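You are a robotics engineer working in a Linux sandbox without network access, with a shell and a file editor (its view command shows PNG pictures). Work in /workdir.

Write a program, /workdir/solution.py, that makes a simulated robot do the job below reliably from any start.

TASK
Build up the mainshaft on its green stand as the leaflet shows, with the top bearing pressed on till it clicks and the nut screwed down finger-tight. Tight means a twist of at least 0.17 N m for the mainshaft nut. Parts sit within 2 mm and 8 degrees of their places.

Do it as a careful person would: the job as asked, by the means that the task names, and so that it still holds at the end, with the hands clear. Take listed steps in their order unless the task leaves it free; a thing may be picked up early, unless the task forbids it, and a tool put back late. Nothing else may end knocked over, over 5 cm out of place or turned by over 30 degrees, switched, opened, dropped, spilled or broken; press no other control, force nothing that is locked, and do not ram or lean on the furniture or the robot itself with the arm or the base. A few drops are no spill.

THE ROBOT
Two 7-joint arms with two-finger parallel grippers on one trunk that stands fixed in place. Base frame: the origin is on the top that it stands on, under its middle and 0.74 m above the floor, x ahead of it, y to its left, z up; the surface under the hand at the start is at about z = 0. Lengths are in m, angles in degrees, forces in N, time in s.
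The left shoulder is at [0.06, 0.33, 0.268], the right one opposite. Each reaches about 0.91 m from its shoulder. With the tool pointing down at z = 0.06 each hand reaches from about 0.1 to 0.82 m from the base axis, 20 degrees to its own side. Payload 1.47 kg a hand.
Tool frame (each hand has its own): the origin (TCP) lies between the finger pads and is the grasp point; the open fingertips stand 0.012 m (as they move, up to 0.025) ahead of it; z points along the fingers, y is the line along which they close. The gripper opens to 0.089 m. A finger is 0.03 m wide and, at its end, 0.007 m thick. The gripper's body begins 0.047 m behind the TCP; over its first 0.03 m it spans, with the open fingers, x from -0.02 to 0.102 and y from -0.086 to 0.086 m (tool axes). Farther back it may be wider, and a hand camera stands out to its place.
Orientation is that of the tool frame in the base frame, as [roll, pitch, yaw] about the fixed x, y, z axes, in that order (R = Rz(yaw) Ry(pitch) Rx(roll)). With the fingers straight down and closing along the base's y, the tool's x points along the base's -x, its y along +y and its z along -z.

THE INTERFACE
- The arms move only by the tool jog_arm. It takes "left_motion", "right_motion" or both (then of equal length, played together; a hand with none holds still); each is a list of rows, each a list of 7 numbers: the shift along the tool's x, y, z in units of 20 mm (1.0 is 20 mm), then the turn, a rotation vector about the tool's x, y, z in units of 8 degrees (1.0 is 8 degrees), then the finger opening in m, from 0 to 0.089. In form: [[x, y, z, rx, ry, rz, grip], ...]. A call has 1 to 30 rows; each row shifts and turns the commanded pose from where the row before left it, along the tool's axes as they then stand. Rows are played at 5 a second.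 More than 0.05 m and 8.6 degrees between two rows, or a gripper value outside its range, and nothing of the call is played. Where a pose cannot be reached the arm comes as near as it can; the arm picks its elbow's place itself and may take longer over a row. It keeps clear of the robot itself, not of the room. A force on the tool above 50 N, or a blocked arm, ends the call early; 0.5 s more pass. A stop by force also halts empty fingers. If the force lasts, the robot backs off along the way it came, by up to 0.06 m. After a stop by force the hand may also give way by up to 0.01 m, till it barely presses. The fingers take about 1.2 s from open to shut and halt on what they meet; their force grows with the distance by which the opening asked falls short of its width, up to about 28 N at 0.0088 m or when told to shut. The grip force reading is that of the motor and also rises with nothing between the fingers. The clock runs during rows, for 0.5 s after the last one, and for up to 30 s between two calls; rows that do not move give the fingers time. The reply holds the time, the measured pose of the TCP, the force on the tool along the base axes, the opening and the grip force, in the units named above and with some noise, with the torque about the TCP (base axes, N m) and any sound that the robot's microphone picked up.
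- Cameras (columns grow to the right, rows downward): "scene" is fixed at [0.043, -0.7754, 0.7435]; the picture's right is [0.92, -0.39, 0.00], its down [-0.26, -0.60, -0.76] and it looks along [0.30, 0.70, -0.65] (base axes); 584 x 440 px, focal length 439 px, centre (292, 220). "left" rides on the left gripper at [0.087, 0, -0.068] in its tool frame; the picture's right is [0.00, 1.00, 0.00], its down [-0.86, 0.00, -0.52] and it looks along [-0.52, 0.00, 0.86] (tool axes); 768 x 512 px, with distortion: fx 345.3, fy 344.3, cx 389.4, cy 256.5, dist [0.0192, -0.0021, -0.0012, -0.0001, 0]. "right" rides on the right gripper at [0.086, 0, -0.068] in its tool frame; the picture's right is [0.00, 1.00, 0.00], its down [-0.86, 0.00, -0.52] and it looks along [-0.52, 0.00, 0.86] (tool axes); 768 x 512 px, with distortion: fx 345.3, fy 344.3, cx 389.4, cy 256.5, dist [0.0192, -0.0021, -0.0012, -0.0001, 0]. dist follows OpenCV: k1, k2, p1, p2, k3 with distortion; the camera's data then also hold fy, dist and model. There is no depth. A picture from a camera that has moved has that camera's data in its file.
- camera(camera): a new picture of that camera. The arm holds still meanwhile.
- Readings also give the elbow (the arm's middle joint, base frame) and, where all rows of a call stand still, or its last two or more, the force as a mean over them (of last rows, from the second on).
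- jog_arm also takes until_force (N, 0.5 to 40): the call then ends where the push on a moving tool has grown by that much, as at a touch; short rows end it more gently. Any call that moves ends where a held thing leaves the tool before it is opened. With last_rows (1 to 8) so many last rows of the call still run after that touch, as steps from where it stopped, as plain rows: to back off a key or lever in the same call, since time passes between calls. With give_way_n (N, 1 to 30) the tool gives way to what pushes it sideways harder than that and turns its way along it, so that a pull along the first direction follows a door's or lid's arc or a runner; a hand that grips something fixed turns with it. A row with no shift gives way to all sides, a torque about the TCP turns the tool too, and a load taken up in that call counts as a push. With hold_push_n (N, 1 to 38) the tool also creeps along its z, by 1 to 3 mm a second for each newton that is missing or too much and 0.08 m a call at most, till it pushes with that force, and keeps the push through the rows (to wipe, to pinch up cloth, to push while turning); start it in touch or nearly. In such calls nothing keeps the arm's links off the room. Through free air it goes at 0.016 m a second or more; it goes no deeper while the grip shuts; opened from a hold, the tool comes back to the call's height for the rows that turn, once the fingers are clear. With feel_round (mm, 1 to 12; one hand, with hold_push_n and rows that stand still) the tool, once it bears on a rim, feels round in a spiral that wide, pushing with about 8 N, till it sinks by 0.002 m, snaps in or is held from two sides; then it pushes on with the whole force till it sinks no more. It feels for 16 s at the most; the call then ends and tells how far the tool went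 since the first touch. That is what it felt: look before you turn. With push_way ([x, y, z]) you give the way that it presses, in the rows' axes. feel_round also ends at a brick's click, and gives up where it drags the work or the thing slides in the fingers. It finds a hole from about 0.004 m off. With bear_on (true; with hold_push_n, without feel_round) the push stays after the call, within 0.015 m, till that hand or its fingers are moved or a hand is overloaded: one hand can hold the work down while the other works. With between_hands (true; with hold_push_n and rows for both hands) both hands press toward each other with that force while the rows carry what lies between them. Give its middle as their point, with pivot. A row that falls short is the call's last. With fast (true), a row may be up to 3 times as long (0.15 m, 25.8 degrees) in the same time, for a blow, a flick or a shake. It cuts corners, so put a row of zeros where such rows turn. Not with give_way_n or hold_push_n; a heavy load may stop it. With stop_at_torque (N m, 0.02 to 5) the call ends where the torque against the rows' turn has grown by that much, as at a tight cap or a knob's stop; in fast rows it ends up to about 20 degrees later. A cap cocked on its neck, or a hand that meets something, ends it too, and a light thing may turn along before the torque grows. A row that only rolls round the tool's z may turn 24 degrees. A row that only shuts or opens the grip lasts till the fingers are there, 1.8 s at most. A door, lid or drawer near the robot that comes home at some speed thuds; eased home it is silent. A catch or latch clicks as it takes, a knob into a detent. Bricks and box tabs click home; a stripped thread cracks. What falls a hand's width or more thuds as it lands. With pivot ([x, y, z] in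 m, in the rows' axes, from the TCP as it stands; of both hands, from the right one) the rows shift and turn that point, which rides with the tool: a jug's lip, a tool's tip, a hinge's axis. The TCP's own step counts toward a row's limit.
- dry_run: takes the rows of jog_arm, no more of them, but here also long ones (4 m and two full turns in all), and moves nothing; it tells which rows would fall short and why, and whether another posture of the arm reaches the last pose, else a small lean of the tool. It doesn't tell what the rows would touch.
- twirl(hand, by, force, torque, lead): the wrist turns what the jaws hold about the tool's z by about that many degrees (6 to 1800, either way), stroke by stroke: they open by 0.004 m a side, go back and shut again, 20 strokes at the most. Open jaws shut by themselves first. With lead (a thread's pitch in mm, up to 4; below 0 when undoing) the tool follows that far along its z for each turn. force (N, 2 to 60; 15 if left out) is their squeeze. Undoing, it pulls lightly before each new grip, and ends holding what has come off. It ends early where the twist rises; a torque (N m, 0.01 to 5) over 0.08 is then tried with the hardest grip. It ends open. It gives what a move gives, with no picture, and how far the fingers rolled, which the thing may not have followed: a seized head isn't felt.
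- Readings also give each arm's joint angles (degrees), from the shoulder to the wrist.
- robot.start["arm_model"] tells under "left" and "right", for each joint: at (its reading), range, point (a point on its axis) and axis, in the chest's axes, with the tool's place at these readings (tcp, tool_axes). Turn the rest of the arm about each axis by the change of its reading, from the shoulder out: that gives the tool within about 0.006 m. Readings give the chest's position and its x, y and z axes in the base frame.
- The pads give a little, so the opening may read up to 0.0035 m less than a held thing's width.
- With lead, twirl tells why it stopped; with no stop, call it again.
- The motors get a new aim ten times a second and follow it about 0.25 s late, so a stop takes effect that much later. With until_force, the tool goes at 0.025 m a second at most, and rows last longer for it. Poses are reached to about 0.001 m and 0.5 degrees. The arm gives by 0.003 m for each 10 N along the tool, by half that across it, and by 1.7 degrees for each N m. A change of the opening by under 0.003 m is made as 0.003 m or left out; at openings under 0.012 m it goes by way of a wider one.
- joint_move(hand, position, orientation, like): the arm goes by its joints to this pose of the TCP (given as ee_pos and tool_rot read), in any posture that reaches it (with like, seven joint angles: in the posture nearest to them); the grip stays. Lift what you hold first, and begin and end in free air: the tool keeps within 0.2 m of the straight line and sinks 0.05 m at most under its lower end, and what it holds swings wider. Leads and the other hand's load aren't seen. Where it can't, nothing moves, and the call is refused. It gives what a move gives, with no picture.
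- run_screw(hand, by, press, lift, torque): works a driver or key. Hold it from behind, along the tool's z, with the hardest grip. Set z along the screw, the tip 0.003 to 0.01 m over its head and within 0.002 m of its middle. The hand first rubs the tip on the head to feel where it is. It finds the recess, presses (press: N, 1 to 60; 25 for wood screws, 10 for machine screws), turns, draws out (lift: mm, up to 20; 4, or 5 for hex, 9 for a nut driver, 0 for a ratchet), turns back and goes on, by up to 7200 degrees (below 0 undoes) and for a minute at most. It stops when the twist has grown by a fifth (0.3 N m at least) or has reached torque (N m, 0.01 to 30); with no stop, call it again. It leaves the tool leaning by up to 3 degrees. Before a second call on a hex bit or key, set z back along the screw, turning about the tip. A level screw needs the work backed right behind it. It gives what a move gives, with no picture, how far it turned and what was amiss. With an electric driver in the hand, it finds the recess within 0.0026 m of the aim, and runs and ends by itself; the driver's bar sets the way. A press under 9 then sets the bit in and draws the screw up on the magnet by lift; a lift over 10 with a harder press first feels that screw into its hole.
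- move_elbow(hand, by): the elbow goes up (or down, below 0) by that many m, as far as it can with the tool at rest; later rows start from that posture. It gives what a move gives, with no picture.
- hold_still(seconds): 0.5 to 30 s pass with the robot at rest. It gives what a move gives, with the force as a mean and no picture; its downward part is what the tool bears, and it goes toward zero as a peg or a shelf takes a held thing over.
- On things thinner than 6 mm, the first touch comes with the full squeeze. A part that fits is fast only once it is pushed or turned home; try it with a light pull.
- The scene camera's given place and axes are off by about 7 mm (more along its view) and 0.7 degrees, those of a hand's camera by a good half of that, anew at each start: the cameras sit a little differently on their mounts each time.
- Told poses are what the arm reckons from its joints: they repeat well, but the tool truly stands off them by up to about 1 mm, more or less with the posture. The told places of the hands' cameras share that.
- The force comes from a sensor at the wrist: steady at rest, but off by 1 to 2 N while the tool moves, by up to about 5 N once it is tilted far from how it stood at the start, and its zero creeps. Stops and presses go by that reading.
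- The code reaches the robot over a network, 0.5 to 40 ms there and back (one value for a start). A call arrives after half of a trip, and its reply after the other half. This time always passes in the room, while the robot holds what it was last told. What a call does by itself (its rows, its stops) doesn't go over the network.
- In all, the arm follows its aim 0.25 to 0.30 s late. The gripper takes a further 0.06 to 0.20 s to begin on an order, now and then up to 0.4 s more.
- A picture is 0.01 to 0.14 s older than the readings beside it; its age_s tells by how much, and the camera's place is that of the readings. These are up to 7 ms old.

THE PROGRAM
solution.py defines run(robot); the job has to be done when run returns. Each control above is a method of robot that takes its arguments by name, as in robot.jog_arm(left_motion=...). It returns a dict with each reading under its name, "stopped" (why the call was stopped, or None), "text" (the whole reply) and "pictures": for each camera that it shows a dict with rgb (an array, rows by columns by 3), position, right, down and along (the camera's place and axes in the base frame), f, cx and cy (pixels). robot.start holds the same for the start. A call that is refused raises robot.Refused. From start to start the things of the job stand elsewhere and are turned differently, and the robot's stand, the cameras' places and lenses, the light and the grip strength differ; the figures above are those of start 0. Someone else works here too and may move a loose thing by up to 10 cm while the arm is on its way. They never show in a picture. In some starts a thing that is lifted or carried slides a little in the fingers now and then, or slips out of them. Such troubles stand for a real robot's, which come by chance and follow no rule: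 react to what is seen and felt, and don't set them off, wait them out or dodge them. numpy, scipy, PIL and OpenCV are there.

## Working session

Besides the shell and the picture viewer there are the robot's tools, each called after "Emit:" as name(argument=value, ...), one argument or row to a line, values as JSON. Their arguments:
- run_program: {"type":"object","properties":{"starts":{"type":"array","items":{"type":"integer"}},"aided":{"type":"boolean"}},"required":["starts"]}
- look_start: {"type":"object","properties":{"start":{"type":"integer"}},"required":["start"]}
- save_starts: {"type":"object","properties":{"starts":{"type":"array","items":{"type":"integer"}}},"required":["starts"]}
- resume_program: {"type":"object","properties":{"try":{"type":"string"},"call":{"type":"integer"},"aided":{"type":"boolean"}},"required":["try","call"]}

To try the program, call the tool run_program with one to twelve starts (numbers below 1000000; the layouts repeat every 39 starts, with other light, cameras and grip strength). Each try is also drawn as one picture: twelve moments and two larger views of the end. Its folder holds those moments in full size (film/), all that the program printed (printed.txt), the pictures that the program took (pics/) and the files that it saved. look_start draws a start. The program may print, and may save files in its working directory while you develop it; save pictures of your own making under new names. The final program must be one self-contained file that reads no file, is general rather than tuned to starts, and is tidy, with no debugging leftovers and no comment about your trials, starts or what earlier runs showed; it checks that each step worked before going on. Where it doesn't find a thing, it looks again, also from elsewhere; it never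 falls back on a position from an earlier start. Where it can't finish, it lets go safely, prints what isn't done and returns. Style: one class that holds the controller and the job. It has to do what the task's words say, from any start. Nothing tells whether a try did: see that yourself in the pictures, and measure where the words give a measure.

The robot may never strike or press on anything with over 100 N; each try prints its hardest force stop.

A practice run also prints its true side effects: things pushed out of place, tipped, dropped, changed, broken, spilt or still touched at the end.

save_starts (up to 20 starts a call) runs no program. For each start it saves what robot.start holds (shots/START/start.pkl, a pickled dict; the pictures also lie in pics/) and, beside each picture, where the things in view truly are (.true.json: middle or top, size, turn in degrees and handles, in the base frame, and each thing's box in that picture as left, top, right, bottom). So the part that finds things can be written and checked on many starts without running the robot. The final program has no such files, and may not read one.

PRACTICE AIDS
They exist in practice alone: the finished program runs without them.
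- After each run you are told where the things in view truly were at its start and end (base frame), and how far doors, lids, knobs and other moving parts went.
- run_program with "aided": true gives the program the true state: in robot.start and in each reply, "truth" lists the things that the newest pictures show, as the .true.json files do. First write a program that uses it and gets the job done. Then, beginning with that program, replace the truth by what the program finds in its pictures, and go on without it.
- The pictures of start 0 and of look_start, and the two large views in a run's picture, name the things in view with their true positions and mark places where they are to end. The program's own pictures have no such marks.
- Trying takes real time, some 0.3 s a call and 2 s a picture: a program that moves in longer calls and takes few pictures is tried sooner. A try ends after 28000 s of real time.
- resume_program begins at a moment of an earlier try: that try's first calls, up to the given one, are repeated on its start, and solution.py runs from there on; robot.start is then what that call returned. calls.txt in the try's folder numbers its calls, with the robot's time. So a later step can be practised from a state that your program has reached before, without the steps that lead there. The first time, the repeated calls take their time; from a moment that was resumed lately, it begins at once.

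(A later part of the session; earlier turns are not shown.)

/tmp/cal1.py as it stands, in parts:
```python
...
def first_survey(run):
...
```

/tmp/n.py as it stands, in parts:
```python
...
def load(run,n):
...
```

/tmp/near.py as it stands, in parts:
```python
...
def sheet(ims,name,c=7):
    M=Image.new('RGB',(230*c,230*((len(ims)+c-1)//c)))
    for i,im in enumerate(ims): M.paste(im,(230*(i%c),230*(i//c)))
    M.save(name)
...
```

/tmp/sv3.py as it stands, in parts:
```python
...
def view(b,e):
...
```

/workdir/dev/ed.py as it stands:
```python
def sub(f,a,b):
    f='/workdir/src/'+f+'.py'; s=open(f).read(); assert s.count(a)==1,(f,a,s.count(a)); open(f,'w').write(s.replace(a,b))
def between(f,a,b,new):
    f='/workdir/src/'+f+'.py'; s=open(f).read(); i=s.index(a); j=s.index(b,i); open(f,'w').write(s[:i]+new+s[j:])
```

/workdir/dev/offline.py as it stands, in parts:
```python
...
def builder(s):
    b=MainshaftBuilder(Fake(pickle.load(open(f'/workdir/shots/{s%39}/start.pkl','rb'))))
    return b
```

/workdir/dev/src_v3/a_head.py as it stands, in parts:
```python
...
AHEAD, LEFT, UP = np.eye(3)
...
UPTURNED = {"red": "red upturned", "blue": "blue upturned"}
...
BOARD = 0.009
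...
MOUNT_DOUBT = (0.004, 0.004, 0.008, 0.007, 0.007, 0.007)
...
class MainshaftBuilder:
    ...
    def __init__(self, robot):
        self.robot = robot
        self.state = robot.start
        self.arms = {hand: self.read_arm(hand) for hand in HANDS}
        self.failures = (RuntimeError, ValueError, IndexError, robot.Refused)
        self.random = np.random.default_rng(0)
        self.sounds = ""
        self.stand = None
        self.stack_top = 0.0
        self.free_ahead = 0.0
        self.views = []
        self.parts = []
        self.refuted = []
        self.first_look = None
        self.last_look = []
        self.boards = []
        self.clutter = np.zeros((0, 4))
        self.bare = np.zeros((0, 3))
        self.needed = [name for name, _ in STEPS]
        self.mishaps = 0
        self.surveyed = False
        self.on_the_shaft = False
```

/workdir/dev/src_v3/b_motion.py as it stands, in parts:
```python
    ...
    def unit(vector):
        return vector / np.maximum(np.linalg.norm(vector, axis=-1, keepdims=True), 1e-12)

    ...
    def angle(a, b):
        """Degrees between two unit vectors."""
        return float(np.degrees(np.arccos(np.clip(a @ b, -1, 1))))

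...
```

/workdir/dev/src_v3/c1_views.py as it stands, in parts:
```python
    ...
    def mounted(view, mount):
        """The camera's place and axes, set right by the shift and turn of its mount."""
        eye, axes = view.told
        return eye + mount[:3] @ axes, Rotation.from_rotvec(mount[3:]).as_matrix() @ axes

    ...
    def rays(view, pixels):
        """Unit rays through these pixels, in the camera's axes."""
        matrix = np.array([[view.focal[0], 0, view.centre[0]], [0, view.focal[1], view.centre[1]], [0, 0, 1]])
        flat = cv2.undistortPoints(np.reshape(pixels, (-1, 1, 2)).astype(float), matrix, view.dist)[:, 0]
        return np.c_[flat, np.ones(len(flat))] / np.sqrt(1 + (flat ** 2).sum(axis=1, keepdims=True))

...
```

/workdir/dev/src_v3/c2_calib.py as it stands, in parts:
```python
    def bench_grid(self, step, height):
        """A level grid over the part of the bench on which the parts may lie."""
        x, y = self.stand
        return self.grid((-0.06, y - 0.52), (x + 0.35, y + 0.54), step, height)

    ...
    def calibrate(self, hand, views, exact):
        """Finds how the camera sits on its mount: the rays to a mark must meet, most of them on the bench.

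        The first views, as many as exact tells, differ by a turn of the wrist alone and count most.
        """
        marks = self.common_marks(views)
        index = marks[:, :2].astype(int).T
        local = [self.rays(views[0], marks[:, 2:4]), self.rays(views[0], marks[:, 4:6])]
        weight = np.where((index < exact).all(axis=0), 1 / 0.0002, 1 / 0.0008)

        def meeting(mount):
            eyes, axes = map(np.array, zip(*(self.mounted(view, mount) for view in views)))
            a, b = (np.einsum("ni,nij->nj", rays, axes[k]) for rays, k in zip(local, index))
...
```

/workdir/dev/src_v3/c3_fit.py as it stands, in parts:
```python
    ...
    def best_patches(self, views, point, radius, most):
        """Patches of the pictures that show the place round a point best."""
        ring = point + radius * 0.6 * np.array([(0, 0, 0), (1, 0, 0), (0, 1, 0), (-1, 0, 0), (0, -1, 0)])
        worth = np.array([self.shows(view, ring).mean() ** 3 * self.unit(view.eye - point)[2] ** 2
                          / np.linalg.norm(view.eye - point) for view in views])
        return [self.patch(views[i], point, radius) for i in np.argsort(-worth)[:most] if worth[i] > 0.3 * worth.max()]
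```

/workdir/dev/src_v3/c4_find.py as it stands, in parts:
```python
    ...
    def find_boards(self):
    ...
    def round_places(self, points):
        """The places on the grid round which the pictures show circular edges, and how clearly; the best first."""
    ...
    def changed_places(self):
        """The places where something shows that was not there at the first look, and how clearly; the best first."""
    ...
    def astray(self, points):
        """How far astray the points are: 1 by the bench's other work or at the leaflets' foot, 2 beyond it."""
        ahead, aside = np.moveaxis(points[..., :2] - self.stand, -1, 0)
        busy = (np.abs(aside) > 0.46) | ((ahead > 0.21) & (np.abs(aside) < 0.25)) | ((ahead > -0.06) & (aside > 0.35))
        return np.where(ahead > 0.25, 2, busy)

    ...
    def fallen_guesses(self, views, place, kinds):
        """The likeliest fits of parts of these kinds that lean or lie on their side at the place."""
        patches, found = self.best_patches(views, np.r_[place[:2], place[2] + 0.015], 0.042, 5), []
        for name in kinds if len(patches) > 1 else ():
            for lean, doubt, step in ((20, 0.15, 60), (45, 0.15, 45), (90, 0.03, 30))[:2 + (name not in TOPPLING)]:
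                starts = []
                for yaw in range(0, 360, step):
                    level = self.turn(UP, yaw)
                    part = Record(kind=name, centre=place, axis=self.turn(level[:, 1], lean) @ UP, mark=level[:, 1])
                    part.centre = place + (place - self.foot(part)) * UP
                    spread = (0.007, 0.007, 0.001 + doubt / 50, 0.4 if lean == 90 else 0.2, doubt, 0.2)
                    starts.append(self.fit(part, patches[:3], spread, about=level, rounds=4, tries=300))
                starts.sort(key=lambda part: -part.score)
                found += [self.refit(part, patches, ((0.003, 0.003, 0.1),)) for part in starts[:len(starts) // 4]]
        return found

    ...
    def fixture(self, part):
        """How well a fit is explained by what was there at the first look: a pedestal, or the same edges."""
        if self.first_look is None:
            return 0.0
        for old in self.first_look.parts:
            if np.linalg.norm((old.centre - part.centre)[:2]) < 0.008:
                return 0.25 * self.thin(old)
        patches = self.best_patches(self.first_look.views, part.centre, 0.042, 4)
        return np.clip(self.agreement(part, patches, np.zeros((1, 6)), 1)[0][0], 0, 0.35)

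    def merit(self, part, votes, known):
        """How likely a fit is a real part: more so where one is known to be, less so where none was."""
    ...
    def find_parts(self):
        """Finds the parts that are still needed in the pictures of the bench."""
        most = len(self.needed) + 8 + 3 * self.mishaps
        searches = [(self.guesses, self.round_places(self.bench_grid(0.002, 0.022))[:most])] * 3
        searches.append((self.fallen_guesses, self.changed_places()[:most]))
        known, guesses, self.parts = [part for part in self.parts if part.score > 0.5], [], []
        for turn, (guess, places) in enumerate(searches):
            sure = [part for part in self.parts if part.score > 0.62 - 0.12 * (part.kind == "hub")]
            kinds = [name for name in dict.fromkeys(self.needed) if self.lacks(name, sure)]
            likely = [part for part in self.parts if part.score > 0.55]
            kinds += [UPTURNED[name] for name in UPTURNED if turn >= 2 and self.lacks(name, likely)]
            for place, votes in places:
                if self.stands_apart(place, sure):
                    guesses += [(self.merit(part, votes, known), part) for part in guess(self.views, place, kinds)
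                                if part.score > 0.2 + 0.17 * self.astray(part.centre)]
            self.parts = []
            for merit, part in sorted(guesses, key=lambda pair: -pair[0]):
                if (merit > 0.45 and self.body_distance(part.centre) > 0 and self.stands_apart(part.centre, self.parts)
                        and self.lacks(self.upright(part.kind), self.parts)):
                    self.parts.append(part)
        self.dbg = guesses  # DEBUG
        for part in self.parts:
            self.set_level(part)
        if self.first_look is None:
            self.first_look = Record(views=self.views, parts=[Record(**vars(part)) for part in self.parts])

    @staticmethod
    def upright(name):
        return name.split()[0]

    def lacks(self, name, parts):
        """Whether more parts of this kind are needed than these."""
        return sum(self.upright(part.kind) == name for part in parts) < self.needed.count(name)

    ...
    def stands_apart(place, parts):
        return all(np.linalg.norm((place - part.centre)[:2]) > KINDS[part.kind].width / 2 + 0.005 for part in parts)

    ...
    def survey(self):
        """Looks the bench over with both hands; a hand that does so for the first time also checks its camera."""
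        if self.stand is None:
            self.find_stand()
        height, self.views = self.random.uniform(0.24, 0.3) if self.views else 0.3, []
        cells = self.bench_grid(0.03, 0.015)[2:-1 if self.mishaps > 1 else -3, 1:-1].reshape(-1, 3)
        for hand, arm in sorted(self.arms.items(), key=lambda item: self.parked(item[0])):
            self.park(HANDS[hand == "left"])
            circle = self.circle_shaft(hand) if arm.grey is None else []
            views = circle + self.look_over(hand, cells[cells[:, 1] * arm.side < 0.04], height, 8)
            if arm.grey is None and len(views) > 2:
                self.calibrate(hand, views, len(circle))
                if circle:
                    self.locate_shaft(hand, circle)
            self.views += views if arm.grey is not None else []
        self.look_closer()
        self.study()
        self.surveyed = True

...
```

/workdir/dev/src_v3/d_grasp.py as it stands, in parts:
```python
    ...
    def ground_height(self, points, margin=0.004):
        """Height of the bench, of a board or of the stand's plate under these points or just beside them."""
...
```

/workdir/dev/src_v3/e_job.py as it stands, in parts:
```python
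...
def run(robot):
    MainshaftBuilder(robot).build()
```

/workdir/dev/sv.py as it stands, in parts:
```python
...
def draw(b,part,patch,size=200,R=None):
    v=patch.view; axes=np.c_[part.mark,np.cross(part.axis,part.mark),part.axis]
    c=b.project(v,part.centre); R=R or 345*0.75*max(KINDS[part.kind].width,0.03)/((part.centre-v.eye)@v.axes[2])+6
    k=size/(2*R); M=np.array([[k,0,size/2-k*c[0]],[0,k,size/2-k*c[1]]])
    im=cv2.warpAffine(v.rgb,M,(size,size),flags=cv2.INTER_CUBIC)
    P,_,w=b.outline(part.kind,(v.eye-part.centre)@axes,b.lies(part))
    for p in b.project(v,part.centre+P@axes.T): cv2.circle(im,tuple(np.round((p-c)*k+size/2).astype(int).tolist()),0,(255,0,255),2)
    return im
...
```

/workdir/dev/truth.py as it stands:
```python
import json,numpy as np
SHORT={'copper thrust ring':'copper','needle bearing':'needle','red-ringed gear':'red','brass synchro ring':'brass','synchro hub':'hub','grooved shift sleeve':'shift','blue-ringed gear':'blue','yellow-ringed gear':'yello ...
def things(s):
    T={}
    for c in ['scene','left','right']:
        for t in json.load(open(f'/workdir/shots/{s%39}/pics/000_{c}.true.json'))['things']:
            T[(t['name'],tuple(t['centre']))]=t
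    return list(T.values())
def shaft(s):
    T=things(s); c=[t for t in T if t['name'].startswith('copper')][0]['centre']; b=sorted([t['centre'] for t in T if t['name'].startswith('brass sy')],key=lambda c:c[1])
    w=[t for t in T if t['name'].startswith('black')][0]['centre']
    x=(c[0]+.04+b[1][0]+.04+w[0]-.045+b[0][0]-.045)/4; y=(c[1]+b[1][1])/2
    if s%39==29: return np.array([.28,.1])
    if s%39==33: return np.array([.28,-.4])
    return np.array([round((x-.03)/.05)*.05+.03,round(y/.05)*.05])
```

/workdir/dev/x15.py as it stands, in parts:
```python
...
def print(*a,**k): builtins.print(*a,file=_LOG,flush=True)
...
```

```bash
cd /workdir; cat > /tmp/cal2.py <<'E'
import sys,json; sys.path.insert(0,'/tmp')
from sv3 import *
from multiprocessing import Pool
np.set_printoptions(suppress=True,precision=1,linewidth=200)
self=builder(0)
def cal(marks,views,exact,var):
    index = marks[:, :2].astype(int).T
    local = [self.rays(views[0], marks[:, 2:4]), self.rays(views[0], marks[:, 4:6])]
    weight = np.where((index < exact).all(axis=0), 1 / 0.0002, 1 / 0.0008)
    def meeting(mount):
        eyes, axes = map(np.array, zip(*(self.mounted(view, mount) for view in views)))
        a, b = (np.einsum("ni,nij->nj", rays, axes[k]) for rays, k in zip(local, index))
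        across, base = np.cross(a, b), eyes[index[1]] - eyes[index[0]]
        length = (np.cross(base, b) * across).sum(axis=1) / (across * across).sum(axis=1)
        gap = (base * self.unit(across)).sum(axis=1)
        return gap, eyes[index[0], 2] + length * a[:, 2], np.linalg.norm(across, axis=1)
    def errors(mount, level):
        gap, height, spread = meeting(mount)
        return np.r_[gap * weight, level * (height - ground) * spread / 0.0008, mount / MOUNT_DOUBT]
    mount, ground = np.zeros(6), 0.0
    if var==0 or exact:
        mount = least_squares(errors, mount, args=(0,), loss="soft_l1", x_scale=0.001).x
    elif var==1:
        limit=np.array(MOUNT_DOUBT)*(3,3,0.01,3,3,3)
        mount = least_squares(errors, mount, args=(0,), loss="soft_l1", x_scale=0.001,bounds=(-limit,limit)).x
    elif var==2:
        mount = least_squares(errors, mount, args=(1,), loss="soft_l1", x_scale=0.001).x
    m0=mount
    heights = meeting(mount)[1]
    counts = ndimage.gaussian_filter1d(np.histogram(heights, np.arange(-0.02, 0.0301, 0.0005))[0].astype(float), 2)
    level = -0.01975 + 0.0005 * np.argmax(np.sqrt(counts[:-18] * counts[18:]))
    ground = BOARD * (heights > level + BOARD / 2)
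    on_ground = np.abs(heights - level - ground) < 0.003
    mount = least_squares(errors, mount, args=(on_ground,), loss="soft_l1", x_scale=0.001).x
    mount = least_squares(errors, mount, args=(on_ground,), loss="cauchy", x_scale=0.001).x
    return mount*1000,on_ground.mean(),level*1000,m0*1000
def job(r):
    V=[Record(**v) for v in r['views']]; M=r['marks']; e=r['exact']; out=''
    if not e:
        for var in range(3): out+='%s %s NOCIRCLE var%d %s\n'%(r['run'],r['hand'],var,cal(M,V,0,var))
        return out,None
    ref=cal(M,V,e,0); out='%s %s ref %s share %.2f lvl %.1f |'%(r['run'][-3:],r['hand'][0],ref[0],ref[1],ref[2])
    sub=M[(M[:,:2]>=e).all(axis=1)&(M[:,:2]<e+5).all(axis=1)]; E=[]
    for var in range(3):
        m=cal(sub,V,0,var); E.append(np.abs(m[0]-ref[0])); out+=' v%d dz %.1f d %.1f sh %.2f'%(var,(m[0]-ref[0])[2],np.linalg.norm((m[0]-ref[0])[:2]),m[1])
    return out+'\n',E
if __name__=='__main__':
    R=Pool(2).map(job,pickle.load(open('/tmp/marks.pkl','rb')),1)
    print(''.join(o for o,_ in R)); E=np.array([e for _,e in R if e]); print(np.median(E,axis=0)); print(E.max(axis=0))
E
time python /tmp/cal2.py
```

```text
198 l ref [ 2.3  3.9 -1.3  5.3 -0.4 -1.9] share 0.77 lvl -0.3 | v0 dz -0.4 d 0.7 sh 0.86 v1 dz -0.4 d 0.7 sh 0.86 v2 dz -0.4 d 0.7 sh 0.86
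198 r ref [ 0.5 -2.5  2.  -0.6  1.1 -5. ] share 0.71 lvl 0.8 | v0 dz 0.3 d 0.7 sh 0.91 v1 dz 0.3 d 0.7 sh 0.91 v2 dz 0.3 d 0.7 sh 0.91
202 l ref [ 0.4  5.8  0.8 -2.   8.8 -2.1] share 0.72 lvl 0.3 | v0 dz 0.2 d 0.3 sh 0.72 v1 dz 0.2 d 0.3 sh 0.69 v2 dz 0.2 d 0.3 sh 0.66
202 r ref [-4.3 -0.8 -0.4 -5.2  5.1  7.3] share 0.72 lvl 0.3 | v0 dz 0.3 d 0.5 sh 0.85 v1 dz 0.2 d 0.5 sh 0.84 v2 dz 0.3 d 0.6 sh 0.75
205 l ref [-5.  -3.8  2.4  3.7  4.5  2.2] share 0.79 lvl -0.3 | v0 dz -0.2 d 1.1 sh 0.85 v1 dz -0.2 d 1.2 sh 0.85 v2 dz -0.2 d 1.1 sh 0.81
205 r ref [ 0.7  0.7  0.3  8.  -4.1  2.8] share 0.76 lvl 0.3 | v0 dz 0.1 d 0.6 sh 0.90 v1 dz 0.1 d 0.5 sh 0.90 v2 dz 0.1 d 0.4 sh 0.88
211 l ref [ 0.7  1.1  7.6  1.3 -1.7 -0.3] share 0.80 lvl -0.3 | v0 dz 0.0 d 0.6 sh 0.86 v1 dz 0.0 d 0.6 sh 0.86 v2 dz 0.0 d 0.7 sh 0.82
211 r ref [-1.3 -1.6  5.  -4.7 -2.5  4.9] share 0.74 lvl 0.3 | v0 dz 0.1 d 0.3 sh 0.92 v1 dz 0.1 d 0.4 sh 0.91 v2 dz 0.1 d 0.4 sh 0.92
213 l ref [ 2.2  0.2 -2.5  7.9  1.5  1.5] share 0.80 lvl 0.8 | v0 dz 0.5 d 0.7 sh 0.85 v1 dz 0.5 d 0.7 sh 0.85 v2 dz 0.5 d 0.7 sh 0.81
213 r ref [ 6.5 -2.3 -2.1  3.4 -1.2  0.7] share 0.74 lvl 0.3 | v0 dz 0.2 d 0.7 sh 0.89 v1 dz 0.2 d 0.7 sh 0.90 v2 dz 0.2 d 0.6 sh 0.89
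217 l ref [-1.4  1.2 -2.4  6.4  1.2 -1. ] share 0.79 lvl -0.3 | v0 dz 0.2 d 0.0 sh 0.75 v1 dz 0.2 d 0.0 sh 0.75 v2 dz 0.2 d 0.1 sh 0.74
217 r ref [-2.9 -0.8 -5.9 -2.2 -0.   5. ] share 0.70 lvl 0.3 | v0 dz 0.5 d 1.6 sh 0.78 v1 dz 0.5 d 1.6 sh 0.77 v2 dz 0.5 d 1.8 sh 0.76
218 l ref [-4.5  3.8  7.8 -3.1  6.2  5.8] share 0.78 lvl 0.3 | v0 dz 0.2 d 0.5 sh 0.78 v1 dz 0.2 d 0.4 sh 0.78 v2 dz 0.3 d 0.6 sh 0.77
218 r ref [ 2.6  0.2 -5.9  1.1 -0.4 -8. ] share 0.81 lvl 0.8 | v0 dz 0.3 d 0.5 sh 0.88 v1 dz 0.3 d 0.5 sh 0.88 v2 dz 0.3 d 0.5 sh 0.85
220 l ref [ 0.5  0.6  0.1 -3.1  0.9  3.1] share 0.77 lvl 0.8 | v0 dz 0.9 d 1.0 sh 0.78 v1 dz 0.9 d 1.0 sh 0.78 v2 dz 0.9 d 1.1 sh 0.76
220 r ref [ 2.8  0.1  2.2  3.7  3.9 -4.8] share 0.71 lvl -0.3 | v0 dz 0.1 d 1.2 sh 0.83 v1 dz 0.1 d 1.2 sh 0.84 v2 dz 0.0 d 1.1 sh 0.78
224 l ref [ 1.7 -1.5  5.2  0.6 -0.2  6.4] share 0.78 lvl 0.8 | v0 dz 0.3 d 0.6 sh 0.82 v1 dz 0.3 d 0.6 sh 0.83 v2 dz 0.6 d 0.7 sh 0.77
224 r ref [ 1.1 -0.7 -0.4  4.6 -2.1  9.4] share 0.77 lvl 0.8 | v0 dz 0.1 d 0.4 sh 0.67 v1 dz 0.0 d 0.4 sh 0.67 v2 dz 0.1 d 0.4 sh 0.67
227 l ref [ 4.1  0.  -1.5 -6.  -3.2 -5.5] share 0.78 lvl -0.3 | v0 dz 0.3 d 0.7 sh 0.87 v1 dz 0.3 d 0.7 sh 0.87 v2 dz 0.4 d 0.8 sh 0.71
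227 r ref [-0.7  4.2  2.7 -2.   0.4  5.5] share 0.66 lvl 1.3 | v0 dz 0.2 d 1.4 sh 0.84 v1 dz 0.3 d 1.4 sh 0.85 v2 dz 0.3 d 1.7 sh 0.79
059_start229 left NOCIRCLE var0 (array([ 3.4, -0.9,  3.3,  1. ,  9.6, -1.4]), np.float64(0.1450980392156863), np.float64(-17.750000000000004), array([ 5.1, -3.2, 22.1,  1.1,  9.7, -0.5]))
059_start229 left NOCIRCLE var1 (array([ 2.9,  0.2, -6.2,  1.1, 10.2, -2.1]), np.float64(0.7843137254901961), np.float64(-5.75), array([ 2.9, -0.6,  0.1,  1.2,  8.9, -1.7]))
059_start229 left NOCIRCLE var2 (array([ 2.9,  0.4, -6.2,  0.5, 10. , -2.2]), np.float64(0.7862745098039216), np.float64(-1.749999999999998), array([ 2.5,  1.6, -4.7, -3.8,  7.7, -3.2]))
229 r ref [ 3.2 -2.3 -4.4  0.8 -4.   3. ] share 0.82 lvl 0.8 | v0 dz 0.3 d 1.3 sh 0.85 v1 dz 0.3 d 1.3 sh 0.84 v2 dz 0.3 d 1.3 sh 0.84
232 l ref [2.5 0.1 2.2 0.4 0.9 6.2] share 0.77 lvl 0.3 | v0 dz -0.0 d 0.6 sh 0.81 v1 dz -0.0 d 0.6 sh 0.81 v2 dz -0.0 d 0.6 sh 0.80
232 r ref [ 3.7  0.3  8.4 -1.4 -0.5  3. ] share 0.76 lvl 0.8 | v0 dz 0.4 d 1.4 sh 0.93 v1 dz 0.4 d 1.4 sh 0.92 v2 dz 0.4 d 1.4 sh 0.93
234 l ref [ 0.6  1.   3.8  1.5 -1.2  0.7] share 0.73 lvl 0.3 | v0 dz -0.1 d 0.8 sh 0.83 v1 dz -0.1 d 0.7 sh 0.83 v2 dz -0.1 d 0.8 sh 0.82
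234 r ref [-1.6  2.5 -3.5 -5.7  6.8 -3.5] share 0.67 lvl 2.7 | v0 dz 0.9 d 0.9 sh 0.74 v1 dz 1.1 d 0.8 sh 0.75 v2 dz 1.2 d 0.6 sh 0.74
235 l ref [ 1.5  2.6  1.6 -2.7 -0.7 -0.6] share 0.82 lvl 0.8 | v0 dz 0.4 d 1.2 sh 0.84 v1 dz 0.3 d 1.2 sh 0.83 v2 dz 0.4 d 1.2 sh 0.79
235 r ref [-0.5  0.6 -5.4  2.7 -4.  -4.8] share 0.83 lvl 0.8 | v0 dz -0.1 d 0.4 sh 0.87 v1 dz -0.1 d 0.4 sh 0.87 v2 dz -0.3 d 0.4 sh 0.62
236 l ref [ 2.4 -4.7  8.3 -0.7 -1.4 10.1] share 0.73 lvl -0.3 | v0 dz 0.1 d 0.9 sh 0.86 v1 dz 0.1 d 0.9 sh 0.86 v2 dz 0.2 d 0.8 sh 0.85
236 r ref [ 0.2  2.9  8.  -0.9 -5.7 -1.4] share 0.78 lvl 0.8 | v0 dz -0.0 d 0.2 sh 0.86 v1 dz -0.0 d 0.2 sh 0.86 v2 dz 0.0 d 0.2 sh 0.83
238 l ref [ 2.  -1.9 -0.9  2.3 -0.   3.8] share 0.78 lvl -0.8 | v0 dz -0.0 d 0.6 sh 0.83 v1 dz -0.0 d 0.5 sh 0.83 v2 dz -0.0 d 0.6 sh 0.83
238 r ref [  1.8   0.6   2.2   6.5   0.  -10.4] share 0.70 lvl 0.3 | v0 dz -0.1 d 1.3 sh 0.92 v1 dz -0.1 d 1.3 sh 0.92 v2 dz -0.1 d 1.3 sh 0.92
239 l ref [ 0.8 -0.8 -5.   6.3 -0.2 -5.1] share 0.71 lvl -0.3 | v0 dz -0.3 d 0.7 sh 0.62 v1 dz -0.3 d 0.8 sh 0.62 v2 dz -0.3 d 0.8 sh 0.63
239 r ref [-3.5 -2.4 -2.9  6.   0.7  2.1] share 0.81 lvl 0.8 | v0 dz 0.3 d 0.4 sh 0.90 v1 dz 0.3 d 0.4 sh 0.90 v2 dz 0.3 d 0.4 sh 0.90
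240 l ref [ 0.6 -0.   9.3  3.1  0.7 -2.9] share 0.76 lvl 0.3 | v0 dz -0.0 d 0.9 sh 0.85 v1 dz -0.0 d 0.9 sh 0.85 v2 dz 0.1 d 1.0 sh 0.79
240 r ref [-3.9  0.1  6.5 -0.2 -0.  -1.2] share 0.79 lvl 0.8 | v0 dz 0.3 d 0.4 sh 0.89 v1 dz 0.3 d 0.4 sh 0.89 v2 dz 0.3 d 0.5 sh 0.89
242 l ref [ 2.7 -6.5  5.8  1.3 -0.8  1.8] share 0.81 lvl 0.3 | v0 dz 0.2 d 0.7 sh 0.80 v1 dz 0.2 d 0.8 sh 0.80 v2 dz 0.0 d 0.8 sh 0.71
242 r ref [ 1.6 -3.2 -0.8 -2.1  2.9 -4.7] share 0.72 lvl -0.3 | v0 dz 0.3 d 1.0 sh 0.91 v1 dz 0.2 d 0.9 sh 0.91 v2 dz 0.2 d 1.0 sh 0.91
062_start243 left NOCIRCLE var0 (array([ 3.7, -3.5, 40.5, -1.5,  3.6, -4.3]), np.float64(0.08211920529801324), np.float64(3.2499999999999996), array([ 3.5, -3. , 36.9, -1.3,  3.8, -4.2]))
062_start243 left NOCIRCLE var1 (array([ 0.2,  2.7,  0.2, -1.8,  2.9, -4.9]), np.float64(0.5960264900662252), np.float64(-0.2500000000000002), array([ 0.3,  2.7,  0.1, -1.8,  3.5, -5. ]))
062_start243 left NOCIRCLE var2 (array([ 0.2,  2.8,  0.2, -1.9,  2.5, -4.8]), np.float64(0.6172185430463576), np.float64(-4.750000000000001), array([-1.4,  2.6,  4.9, -3.5, -3.8, -5.8]))
243 r ref [ 0.9 -2.1  6.1 -0.3  6.9 -6.2] share 0.77 lvl 1.3 | v0 dz 0.2 d 0.8 sh 0.85 v1 dz 0.2 d 0.8 sh 0.86 v2 dz 0.2 d 0.8 sh 0.85
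245 l ref [-0.  -0.3  3.4  6.7 -1.2  7.8] share 0.71 lvl 0.3 | v0 dz 22.1 d 2.3 sh 0.04 v1 dz -0.7 d 1.3 sh 0.72 v2 dz -0.5 d 1.4 sh 0.64
245 r ref [-2.4 -2.9  1.4 -2.4 -8.9 -6.1] share 0.81 lvl 1.3 | v0 dz 0.3 d 0.7 sh 0.90 v1 dz 0.3 d 0.7 sh 0.91 v2 dz 0.3 d 0.7 sh 0.90
246 l ref [ 0.3 -1.9  4.8  7.3 -1.5  2.3] share 0.78 lvl -0.3 | v0 dz 0.2 d 0.4 sh 0.80 v1 dz 0.2 d 0.4 sh 0.80 v2 dz 0.3 d 0.4 sh 0.77
246 r ref [ 2.3 -6.5  8.8 -0.4  4.4 -3.1] share 0.79 lvl 1.8 | v0 dz 0.4 d 0.6 sh 0.88 v1 dz 0.4 d 0.7 sh 0.87 v2 dz 0.5 d 0.8 sh 0.87
247 l ref [-3.  -3.4 10.1  0.2  1.   1. ] share 0.79 lvl 0.3 | v0 dz 0.1 d 0.3 sh 0.80 v1 dz 0.1 d 0.3 sh 0.80 v2 dz 0.1 d 0.3 sh 0.81
247 r ref [ 1.6 -0.3  3.3  6.4  1.8 -0.9] share 0.76 lvl 0.8 | v0 dz 0.2 d 0.4 sh 0.91 v1 dz 0.2 d 0.4 sh 0.91 v2 dz 0.2 d 0.4 sh 0.91
248 l ref [ 3.3 -0.4  1.5 -1.6 -3.5 -4.5] share 0.79 lvl 0.3 | v0 dz -0.2 d 0.3 sh 0.80 v1 dz -0.2 d 0.3 sh 0.80 v2 dz -0.1 d 0.4 sh 0.80
248 r ref [-0.2 -2.1  2.1 -2.5 -2.2  0.9] share 0.82 lvl 0.8 | v0 dz 0.4 d 0.4 sh 0.88 v1 dz 0.3 d 0.4 sh 0.88 v2 dz 0.4 d 0.4 sh 0.88

[[0.4 0.4 0.2 0.9 1.  0.5]
 [0.4 0.4 0.2 0.8 1.  0.4]
 [0.4 0.4 0.3 0.9 1.1 0.4]]
[[ 1.4  2.2 22.1  3.7  8.3  5. ]
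 [ 1.4  1.4  1.1  3.7  5.1  5. ]
 [ 1.6  1.4  1.2  3.8  7.4  4.9]]
real	0m31.742s
user	1m0.592s
sys	0m0.908s
```

```bash
cd /workdir; python - <<'E'
import sys; sys.path.insert(0,'dev')
from ed import *
sub('c2_calib','''        The first views, as many as exact tells, differ by a turn of the wrist alone and count most.
''','''        The first views, as many as exact tells, differ by a turn of the wrist alone and count most. Without
        them only the bench's height tells the camera's depth. A result that misses the bench is not taken.
''')
sub('c2_calib','''        mount, ground = np.zeros(6), 0.0
        mount = least_squares(errors, mount, args=(0,), loss="soft_l1", x_scale=0.001).x
''','''        free, ground = np.array([1, 1, exact > 0, 1, 1, 1]), 0.0
        mount = free * least_squares(lambda mount: errors(free * mount, 0), np.zeros(6), loss="soft_l1",
                                     x_scale=0.001).x
''')
sub('c2_calib','''        mount = least_squares(errors, mount, args=(on_ground,), loss="soft_l1", x_scale=0.001).x
''','''        if on_ground.mean() < 0.3:
            return
        mount = least_squares(errors, mount, args=(on_ground,), loss="soft_l1", x_scale=0.001).x
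''')
sub('c4_find','''                if circle:
''','''                if circle and arm.grey is not None:
''')
E
cat > /tmp/cal3.py <<'E'
import sys,json; sys.path.insert(0,'/tmp')
from sv3 import *
from multiprocessing import Pool
np.set_printoptions(suppress=True,precision=1,linewidth=200)
def job(r):
    b=builder(0); b.common_marks=lambda v:r['marks']; b.bench_grey=lambda v:1
    b.calibrate(r['hand'],[Record(**v) for v in r['views']],r['exact'])
    return '%s %s %d %s %s'%(r['run'][-3:],r['hand'][0],r['exact'],b.arms[r['hand']].mount*1000,b.arms[r['hand']].grey)
if __name__=='__main__':
    R=[r for r in pickle.load(open('/tmp/marks.pkl','rb')) if r['run'][-3:] in('229','243','245','198')]
    print('\n'.join(Pool(2).map(job,R,1)))
E
python /tmp/cal3.py; python - <<'E'
import sys; sys.path.insert(0,'/workdir/dev')
from truth import *
print([ (t['centre'],t['tilt']) for t in things(245) if 'nut' in t['name']], shaft(245))
import glob
for s in range(39):
    print(s,[(SHORT[t['name']],t['tilt']) for t in things(s) if t['name'] in SHORT and t['tilt']>10],end='; ')
E
cat runs/062_start245/printed.txt; cat runs/063_start247/log.txt | cut -c1-220 | head -40
```

```text
198 l 6 [ 2.3  3.9 -1.3  5.3 -0.4 -1.9] 1
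198 r 6 [ 0.5 -2.5  2.  -0.6  1.1 -5. ] 1
229 l 0 [ 2.9  0.2 -6.2  1.1 10.1 -2.1] 1
229 r 6 [ 3.2 -2.3 -4.4  0.8 -4.   3. ] 1
243 l 0 [ 0.2  2.7  0.2 -1.8  3.  -4.9] 1
243 r 6 [ 0.9 -2.1  6.1 -0.3  6.9 -6.2] 1
245 l 6 [-0.  -0.3  3.4  6.7 -1.2  7.8] 1
245 r 6 [-2.4 -2.9  1.4 -2.4 -8.9 -6.1] 1
[([0.479, 0.292, 0.012], 90)] [0.28 0.  ]
0 [('needle', 20)]; 1 [('needle', 21), ('blue', 17)]; 2 []; 3 [('red', 17), ('blue', 22)]; 4 [('spacer', 19), ('bearing', 23)]; 5 [('yellow', 19)]; 6 [('red', 11), ('hub', 14)]; 7 [('yellow', 13)]; 8 [('red', 14)]; 9 []; 10 [('red', 13)]; 11 [('spacer', 22), ('nut', 90)]; 12 [('hub', 22), ('blue', 15), ('spacer', 25)]; 13 []; 14 [('green', 23)]; 15 [('hub', 22)]; 16 [('hub', 18)]; 17 [('needle', 90), ('bearing', 19)]; 18 [('needle', 20)]; 19 [('hub', 22), ('green', 20)]; 20 []; 21 []; 22 [('spacer', 20)]; 23 []; 24 [('needle', 25)]; 25 [('yellow', 13), ('green', 16)]; 26 [('needle', 22), ('needle', 26)]; 27 [('shift', 13), ('spacer', 20)]; 28 [('blue', 15)]; 29 [('spacer', 30)]; 30 [('needle', 21), ('blue', 19)]; 31 [('spacer', 26), ('green', 24)]; 32 []; 33 []; 34 [('spacer', 24)]; 35 [('needle', 20)]; 36 []; 37 []; 38 [('needle', 21), ('bearing', 16)]; The shift sleeve does not sit right and is taken off again.
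Mishap: the mainshaft nut was not found.
Mishap: no way was found to the mainshaft nut.
Mishap: the mainshaft nut is not where it was seen.
The mainshaft is built up, with the bearing pressed home and the nut tight.
tip left [ 279.8 -100.9  198.3] [np.float64(0.44), np.float64(0.44), np.float64(0.44), np.float64(0.44)]
tip right [ 280.6 -100.4  197.3] [np.float64(0.47), np.float64(0.47), np.float64(0.47), np.float64(0.47)]
survey 28 views 77.6 {'left': (True, array([-3.1, -3.5,  9.9,  0.5,  0.6,  0.9])), 'right': (True, array([ 1.6, -0.1,  3.3,  6.1,  1.8, -0.9]))} 2 boards
  blue 273 -400 22 t0 0.99; yellow 331 104 18 t0 0.98; bearing 401 -483 7 t0 0.95; green 316 -185 16 t0 0.94; copper 240 -220 19 t0 0.92; washer 325 189 19 t0 0.90; red 416 185 22 t0 0.89; brass 240 19 20 t0 0.87; needle
plan right 135 35 0.018 1.51 [-18. -31. -27. 164.  -9.  80.  12.]
  #0 sight needle [ 127.3 -387.6   11.5] tilt 0 score 0.82
  #1 sight needle [ 127.  -387.4   11.7] tilt 0 score 0.81
  want [ 134.6 -394.9   37.2] part [ 128.6 -389.    13. ]
  closed r 134.6 -394.9 37.6  F [-0.3, 0.1, -0.3] -0.04 w 0.0303 28.2 
The grip on the needle bearing did not hold.
plan right 135 35 0.018 1.63 [-18. -31. -27. 164.  -9.  80.  12.]
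  #2 sight needle [ 127.4 -387.4   11.5] tilt 1 score 0.81
  #3 sight needle [ 127.5 -387.3   12. ] tilt 1 score 0.84
  want [ 134.7 -394.6   37.2] part [ 128.8 -388.6   13. ]
  closed r 135.1 -394.0 37.5  F [-0.6, 0.3, -0.8] -0.06 w 0.0303 28.8 
The grip on the needle bearing did not hold.
no way True right [-38. -34. -27. 166.  -4.  79.  21.]
no way True right [-87. -34.  25. 165.  17.  82.  -2.]
no way True right [ -37.  -26.  -28.  162.   -1.   80. -163.]
no way True right [ -9. -31. -26. 164. -12.  81.   8.]
no way True right [-59. -31.  27. 164.   8.  80. -14.]
no way True right [-50. -24.  28. 161.   3.  80. 165.]
refused right [-49.9 -24.2  28.1 161.2   2.8  79.9 165.7] [ 19. -38. -24. 168. -21.  84.  -2.]
jogged [ -2.  -35.5  -1.8 168.8 -11.6  80.7 -11.7] None
off posture right [ -2.  -35.5  -1.8 168.8 -11.6  80.7 -11.7] [ 19. -38. -24. 168. -21.  84.  -2.]
refused right [ -2.  -35.5  -1.8 168.8 -11.6  80.7 -11.7] [ 19. -38. -24. 168. -21.  84.  -2.]
jogged [ -2.1 -35.6  -1.8 168.9 -11.7  80.6 -11.4] None
off posture right [ -2.1 -35.6  -1.8 168.9 -11.7  80.6 -11.4] [ 19. -38. -24. 168. -21.  84.  -2.]
refused right [ -2.1 -35.6  -1.8 168.9 -11.7  80.6 -11.4] [ 19. -38. -24. 168. -21.  84.  -2.]
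jogged [ -2.  -35.5  -1.7 168.8 -11.5  80.6 -11.3] None
off posture right [ -2.  -35.5  -1.7 168.8 -11.5  80.6 -11.3] [ 19. -38. -24. 168. -21.  84.  -2.]
refused right [ -2.  -35.5  -1.7 168.8 -11.5  80.6 -11.3] [ 19. -38. -24. 168. -21.  84.  -2.]
jogged [ -2.1 -35.4  -1.9 168.7 -11.6  80.7 -11.6] None
off posture right [ -2.1 -35.4  -1.9 168.7 -11.6  80.7 -11.6] [ 19. -38. -24. 168. -21.  84.  -2.]
no way False right [ 19. -38. -24. 168. -21.  84.  -2.]
refused right [ -2.1 -35.4  -1.9 168.7 -11.6  80.7 -11.6] [-28. -39.  26. 169.   2.  79. -27.]
jogged [ -2.1 -35.8  -1.8 168.9 -11.6  80.6 -11.4] None
off posture right [ -2.1 -35.8  -1.8 168.9 -11.6  80.6 -11.4] [-28. -39.  26. 169.   2.  79. -27.]
refused right [ -2.1 -35.8  -1.8 168.9 -11.6  80.6 -11.4] [-28. -39.  26. 169.   2.  79. -27.]
jogged [ -2.2 -35.6  -2.  168.8 -11.6  80.7 -11.7] None
```

```bash
cd /workdir; python - <<'E'
import sys; sys.path.insert(0,'dev')
from ed import *
between('c4_find','''        most = len(self.needed) + 8 + 3 * self.mishaps
''','''            self.parts = []
            for merit''','''        most = len(self.needed) + 8 + 3 * self.mishaps
        high, low = (self.round_places(self.bench_grid(0.002, height))[:most] for height in (0.022, 0.014))
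        searches = [(self.guesses, places) for places in (high, high, low, high)]
        searches += [(self.fallen_guesses, self.changed_places()[:most]),
                     (self.fallen_guesses, [(place, 0) for place, _ in low if not self.astray(place)])]
        known, guesses, self.parts = [part for part in self.parts if part.score > 0.5], [], []
        for turn, (guess, places) in enumerate(searches):
            sure = [part for part in self.parts if part.score > 0.62 - 0.12 * (part.kind == "hub")]
            kinds = [name for name in dict.fromkeys(self.needed) if self.lacks(name, sure)]
            likely = [part for part in self.parts if part.score > 0.55]
            kinds += [UPTURNED[name] for name in UPTURNED if turn >= 3 and self.lacks(name, likely)]
            for place, votes in places:
                if self.stands_apart(place, sure):
                    guesses += [(self.merit(part, votes, known), part) for part in guess(self.views, place, kinds)
                                if part.score > 0.2 + 0.17 * self.astray(part.centre)]
''')
E
ls -d runs/*start* | python -c "
import sys
for l in sys.stdin:
    n=int(l.strip().split('start')[-1])
    if n%39 in(11,17): print(l.strip(),n%39)"
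cat > /tmp/fp1.py <<'E'
import sys,json; sys.path.insert(0,'/tmp')
from cal1 import *
def prep(run):
    f='/tmp/first_%s.pkl'%run
    if not os.path.exists(f):
        b,S=first_survey(run); V=[]
        for h,(W,n) in S.items():
            b.calibrate(h,W,n); V+=W
        pickle.dump(([vars(v) for v in V],{h:(a.mount,a.grey) for h,a in b.arms.items()},b.stand),open(f,'wb'))
    V,A,stand=pickle.load(open(f,'rb')); b=builder(int(run.split('start')[-1])); b.stand=stand; b.views=[Record(**v) for v in V]
    for h,(m,g) in A.items(): b.arms[h].mount,b.arms[h].grey=m,g
    return b
def job(run):
    cv2.setNumThreads(1); b=prep(run); n=int(run.split('start')[-1]); t=time.time(); b.find_boards(); b.find_parts()
    T=[t for t in things(n) if t['name'] in SHORT]; out='%s %.0fs n=%d'%(run,time.time()-t,len(b.parts))
    for p in b.parts:
        ok=any(SHORT[t['name']]==p.kind and np.linalg.norm(np.array(t['centre'])-p.centre)<0.008 for t in T)
        if not ok or p.score<0.62: out+='\n    %s %s %s t%.0f %.2f'%('ok ' if ok else 'BAD',p.kind,p.centre*1000,b.angle(p.axis,UP),p.score)
    L=[(m,p) for m,p in b.dbg if b.angle(p.axis,UP)>35]
    out+='\n    top fallen: '+'; '.join('%s %s t%.0f s%.2f m%.2f'%(p.kind,(p.centre*1000).round(),b.angle(p.axis,UP),p.score,m) for m,p in sorted(L,key=lambda x:-x[0])[:4])
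    return out
if __name__=='__main__':
    for o in Pool(2).imap(job,sys.argv[1:]): print(o,flush=True)
E
time python /tmp/fp1.py 062_start245 062_start243 059_start229 062_start247
```

```text
runs/017_start17 17
runs/018_start11 11
runs/019_start11 11
runs/020_start11 11
runs/027_start11 11
runs/027_start17 17
runs/041_start167 11
runs/041_start173 17
runs/058_start1304 17
runs/062_start245 11
runs/063_start245 11
062_start245 109s n=14
    ok  shift [136.8 -62.1  12. ] t0 0.58
    ok  spacer [220.9 331.6  11.9] t22 0.58
    ok  hub [154.5  73.7   9. ] t0 0.50
    top fallen: nut [245.  43.  24.] t98 s0.30 m0.30; nut [221. 333.  22.] t95 s0.22 m0.22; spacer [130. -74.  22.] t88 s0.21 m0.21; nut [221. 332.  22.] t38 s0.36 m0.21
062_start243 31s n=15
    top fallen: 
059_start229 49s n=15
    BAD yellow [ 81.4 -92.5   8.5] t0 0.82
    ok  hub [ 173.1 -457.3    9. ] t0 0.58
    top fallen: 
062_start247 32s n=15
    ok  hub [149.9 -95.5   9. ] t0 0.58
    top fallen: 
real	2m20.198s
user	4m19.130s
sys	0m6.325s
```

```bash
cd /workdir; cat > /tmp/fp2.py <<'E'
import sys,json; sys.path.insert(0,'/tmp')
from fp1 import *
b=prep('062_start245'); b.find_boards(); true=np.array([0.479,0.292,0.012])
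for h in (0.022,0.014):
    pl=b.round_places(b.bench_grid(0.002,h)); print(h,[(i,((p-true)*1000).round().tolist(),round(float(v),2)) for i,(p,v) in enumerate(pl) if np.linalg.norm((p-true)[:2])<0.025],len(pl))
ims=[]
for z in (0.0,0.014):
    t=time.time(); G=b.fallen_guesses(b.views,np.r_[true[:2],z],['nut']); print(z,time.time()-t)
    for g in G: print('  ',g.centre*1000,'t%.0f %.2f'%(b.angle(g.axis,UP),g.score),np.round(g.raw,2))
    g=max(G,key=lambda g:g.score)
    P=b.best_patches(b.views,true,0.042,5); ims+=[draw(b,g,p,200,R=345*0.035/np.linalg.norm(p.view.eye-true)) for p in P]+[np.zeros((200,200,3),np.uint8)]*(5-len(P))
sheet(ims,5)
E
python /tmp/fp2.py
```

```text
0.022 [(27, [3.0, 12.0, 10.0], 0.38)] 258
0.014 [(23, [5.0, 10.0, 2.0], 0.41)] 286
0.0 0.7393865585327148
   [484.4 297.5  13.8] t15 0.22 [0.2 0.  0. ]
   [483.3 299.3  15.3] t61 0.28 [0.3 0.  0. ]
   [483.7 303.8  16.8] t52 0.26 [0.3 0.  0. ]
   [482.8 293.9  11.6] t97 0.41 [0.4 0.  0. ]
   [480.7 294.3  14.3] t95 0.37 [0.4 0.  0. ]
   [482.4 293.8  12.3] t84 0.39 [0.4 0.  0. ]
0.014 0.7627511024475098
   [478.4 295.3  17.2] t35 0.23 [0.3 0.  0. ]
   [478.2 295.1  17.4] t37 0.22 [0.3 0.  0. ]
   [478.4 292.8  22.5] t33 -0.07 [0.2 0.  0. ]
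   [474.8 291.6  22.7] t97 -0.04 [0.2 0.  0. ]
   [479.5 294.9  15.9] t90 0.38 [0.4 0.  0. ]
   [479.5 295.   16.2] t90 0.39 [0.4 0.  0. ]
```

```bash
cd /workdir; python - <<'E'
import sys; sys.path.insert(0,'dev')
from ed import *
between('c4_find','''        high, low = (self.round_places''','''            kinds = [name for name in dict''','''        high, low = (self.round_places(self.bench_grid(0.002, height)) for height in (0.022, 0.014))
        searches = [(self.guesses, places[:most], 0.62) for places in (high, high, low, high)]
        searches += [(self.fallen_guesses, self.changed_places()[:most], 0.62),
                     (self.fallen_guesses, low[:2 * most], 0.47)]
        known, guesses, self.parts = [part for part in self.parts if part.score > 0.5], [], []
        for turn, (guess, places, enough) in enumerate(searches):
            sure = [part for part in self.parts if part.score > enough - 0.12 * (part.kind == "hub")]
''')
sub('c4_find','''        patches, found = self.best_patches(views, np.r_[place[:2], place[2] + 0.015], 0.042, 5), []
''','''        place = np.r_[place[:2], self.ground_height(place[None], 0)]
        patches, found = self.best_patches(views, place + 0.015 * UP, 0.042, 5), []
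''')
sub('c4_find','''        """How well a fit is explained by what was there at the first look: a pedestal, or the same edges."""
''','''        """How well a fit is explained by what was there at the first look: a pedestal, or the same edges.

        The same edges don't speak against a part that the first look has missed.
        """
''')
sub('c4_find','''        patches = self.best_patches(self.first_look.views, part.centre, 0.042, 4)
''','''        if self.upright(part.kind) in self.first_look.missed:
            return 0.0
        patches = self.best_patches(self.first_look.views, part.centre, 0.042, 4)
''')
sub('c4_find','''            self.first_look = Record(views=self.views, parts=[Record(**vars(part)) for part in self.parts])
''','''            self.first_look = Record(views=self.views, parts=[Record(**vars(part)) for part in self.parts],
                                     missed=[name for name in self.needed if self.lacks(name, sure)])
''')
E
sed -i 's/^    L=\[(m,p)/    out+=" missed %s"%b.first_look.missed\n    L=[(m,p)/' /tmp/fp1.py
cat runs/041_start167/printed.txt runs/041_start173/printed.txt | head -20; ls runs/041_start173/pics | wc -l;  ls runs/058_start1304/pics | wc -l
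time python /tmp/fp1.py 062_start245 041_start167 041_start173 058_start1304
```

```text
The brass synchro ring does not sit right and is taken off again.
Mishap: the synchro hub is not where it was seen.
The shift sleeve does not sit right and is taken off again.
Mishap: the mainshaft nut is not where it was seen.
The grip on the mainshaft nut did not hold.
The mainshaft is built up, with the bearing pressed home and the nut tight.
Mishap: the shift sleeve slipped out of the fingers.
The needle bearing does not sit right and is taken off again.
The mainshaft is built up, with the bearing pressed home and the nut tight.
282
136
062_start245 95s n=15
    ok  shift [136.8 -62.1  12. ] t0 0.58
    ok  spacer [220.9 331.6  11.9] t22 0.58
    ok  hub [154.5  73.7   9. ] t0 0.50
    ok  nut [480.5 294.3  12.4] t86 0.38 missed ['nut']
    top fallen: nut [481. 294.  12.] t86 s0.38 m0.59; nut [480. 295.  15.] t86 s0.38 m0.58; nut [481. 294.  14.] t94 s0.37 m0.57; nut [244.  44.  21.] t90 s0.26 m0.51
041_start167 95s n=15
    ok  hub [152.8  74.1   9. ] t0 0.58
    ok  nut [480.  292.9  12.7] t97 0.44 missed ['nut']
    top fallen: nut [480. 293.  13.] t97 s0.44 m0.65; nut [480. 293.  12.] t96 s0.44 m0.65; nut [480. 293.  12.] t83 s0.44 m0.65; nut [324.  36.  20.] t93 s0.31 m0.53
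041_start173 89s n=15
    ok  nut [459.  -45.    6.5] t0 0.62
    ok  hub [ 89.  -65.3   9. ] t0 0.47
    ok  needle [ 358.7 -364.    15.7] t91 0.53 missed ['needle', 'needle']
    top fallen: needle [ 359. -364.   16.] t91 s0.53 m0.79; needle [ 359. -364.   15.] t89 s0.52 m0.78; needle [ 359. -364.   15.] t91 s0.52 m0.78; needle [248. -40.  22.] t86 s0.29 m0.53
058_start1304 88s n=15
    ok  nut [459.9 -46.1   6.5] t0 0.58
    ok  hub [ 89.6 -64.8   9. ] t0 0.50
    ok  needle [ 357.2 -363.1   15.6] t89 0.54 missed ['needle', 'needle']
    top fallen: needle [ 357. -363.   16.] t89 s0.54 m0.83; needle [ 357. -363.   15.] t91 s0.54 m0.83; needle [317.  34.  23.] t94 s0.31 m0.55; needle [315.  37.  28.] t91 s0.28 m0.53
real	3m21.847s
user	6m31.368s
sys	0m5.424s
```

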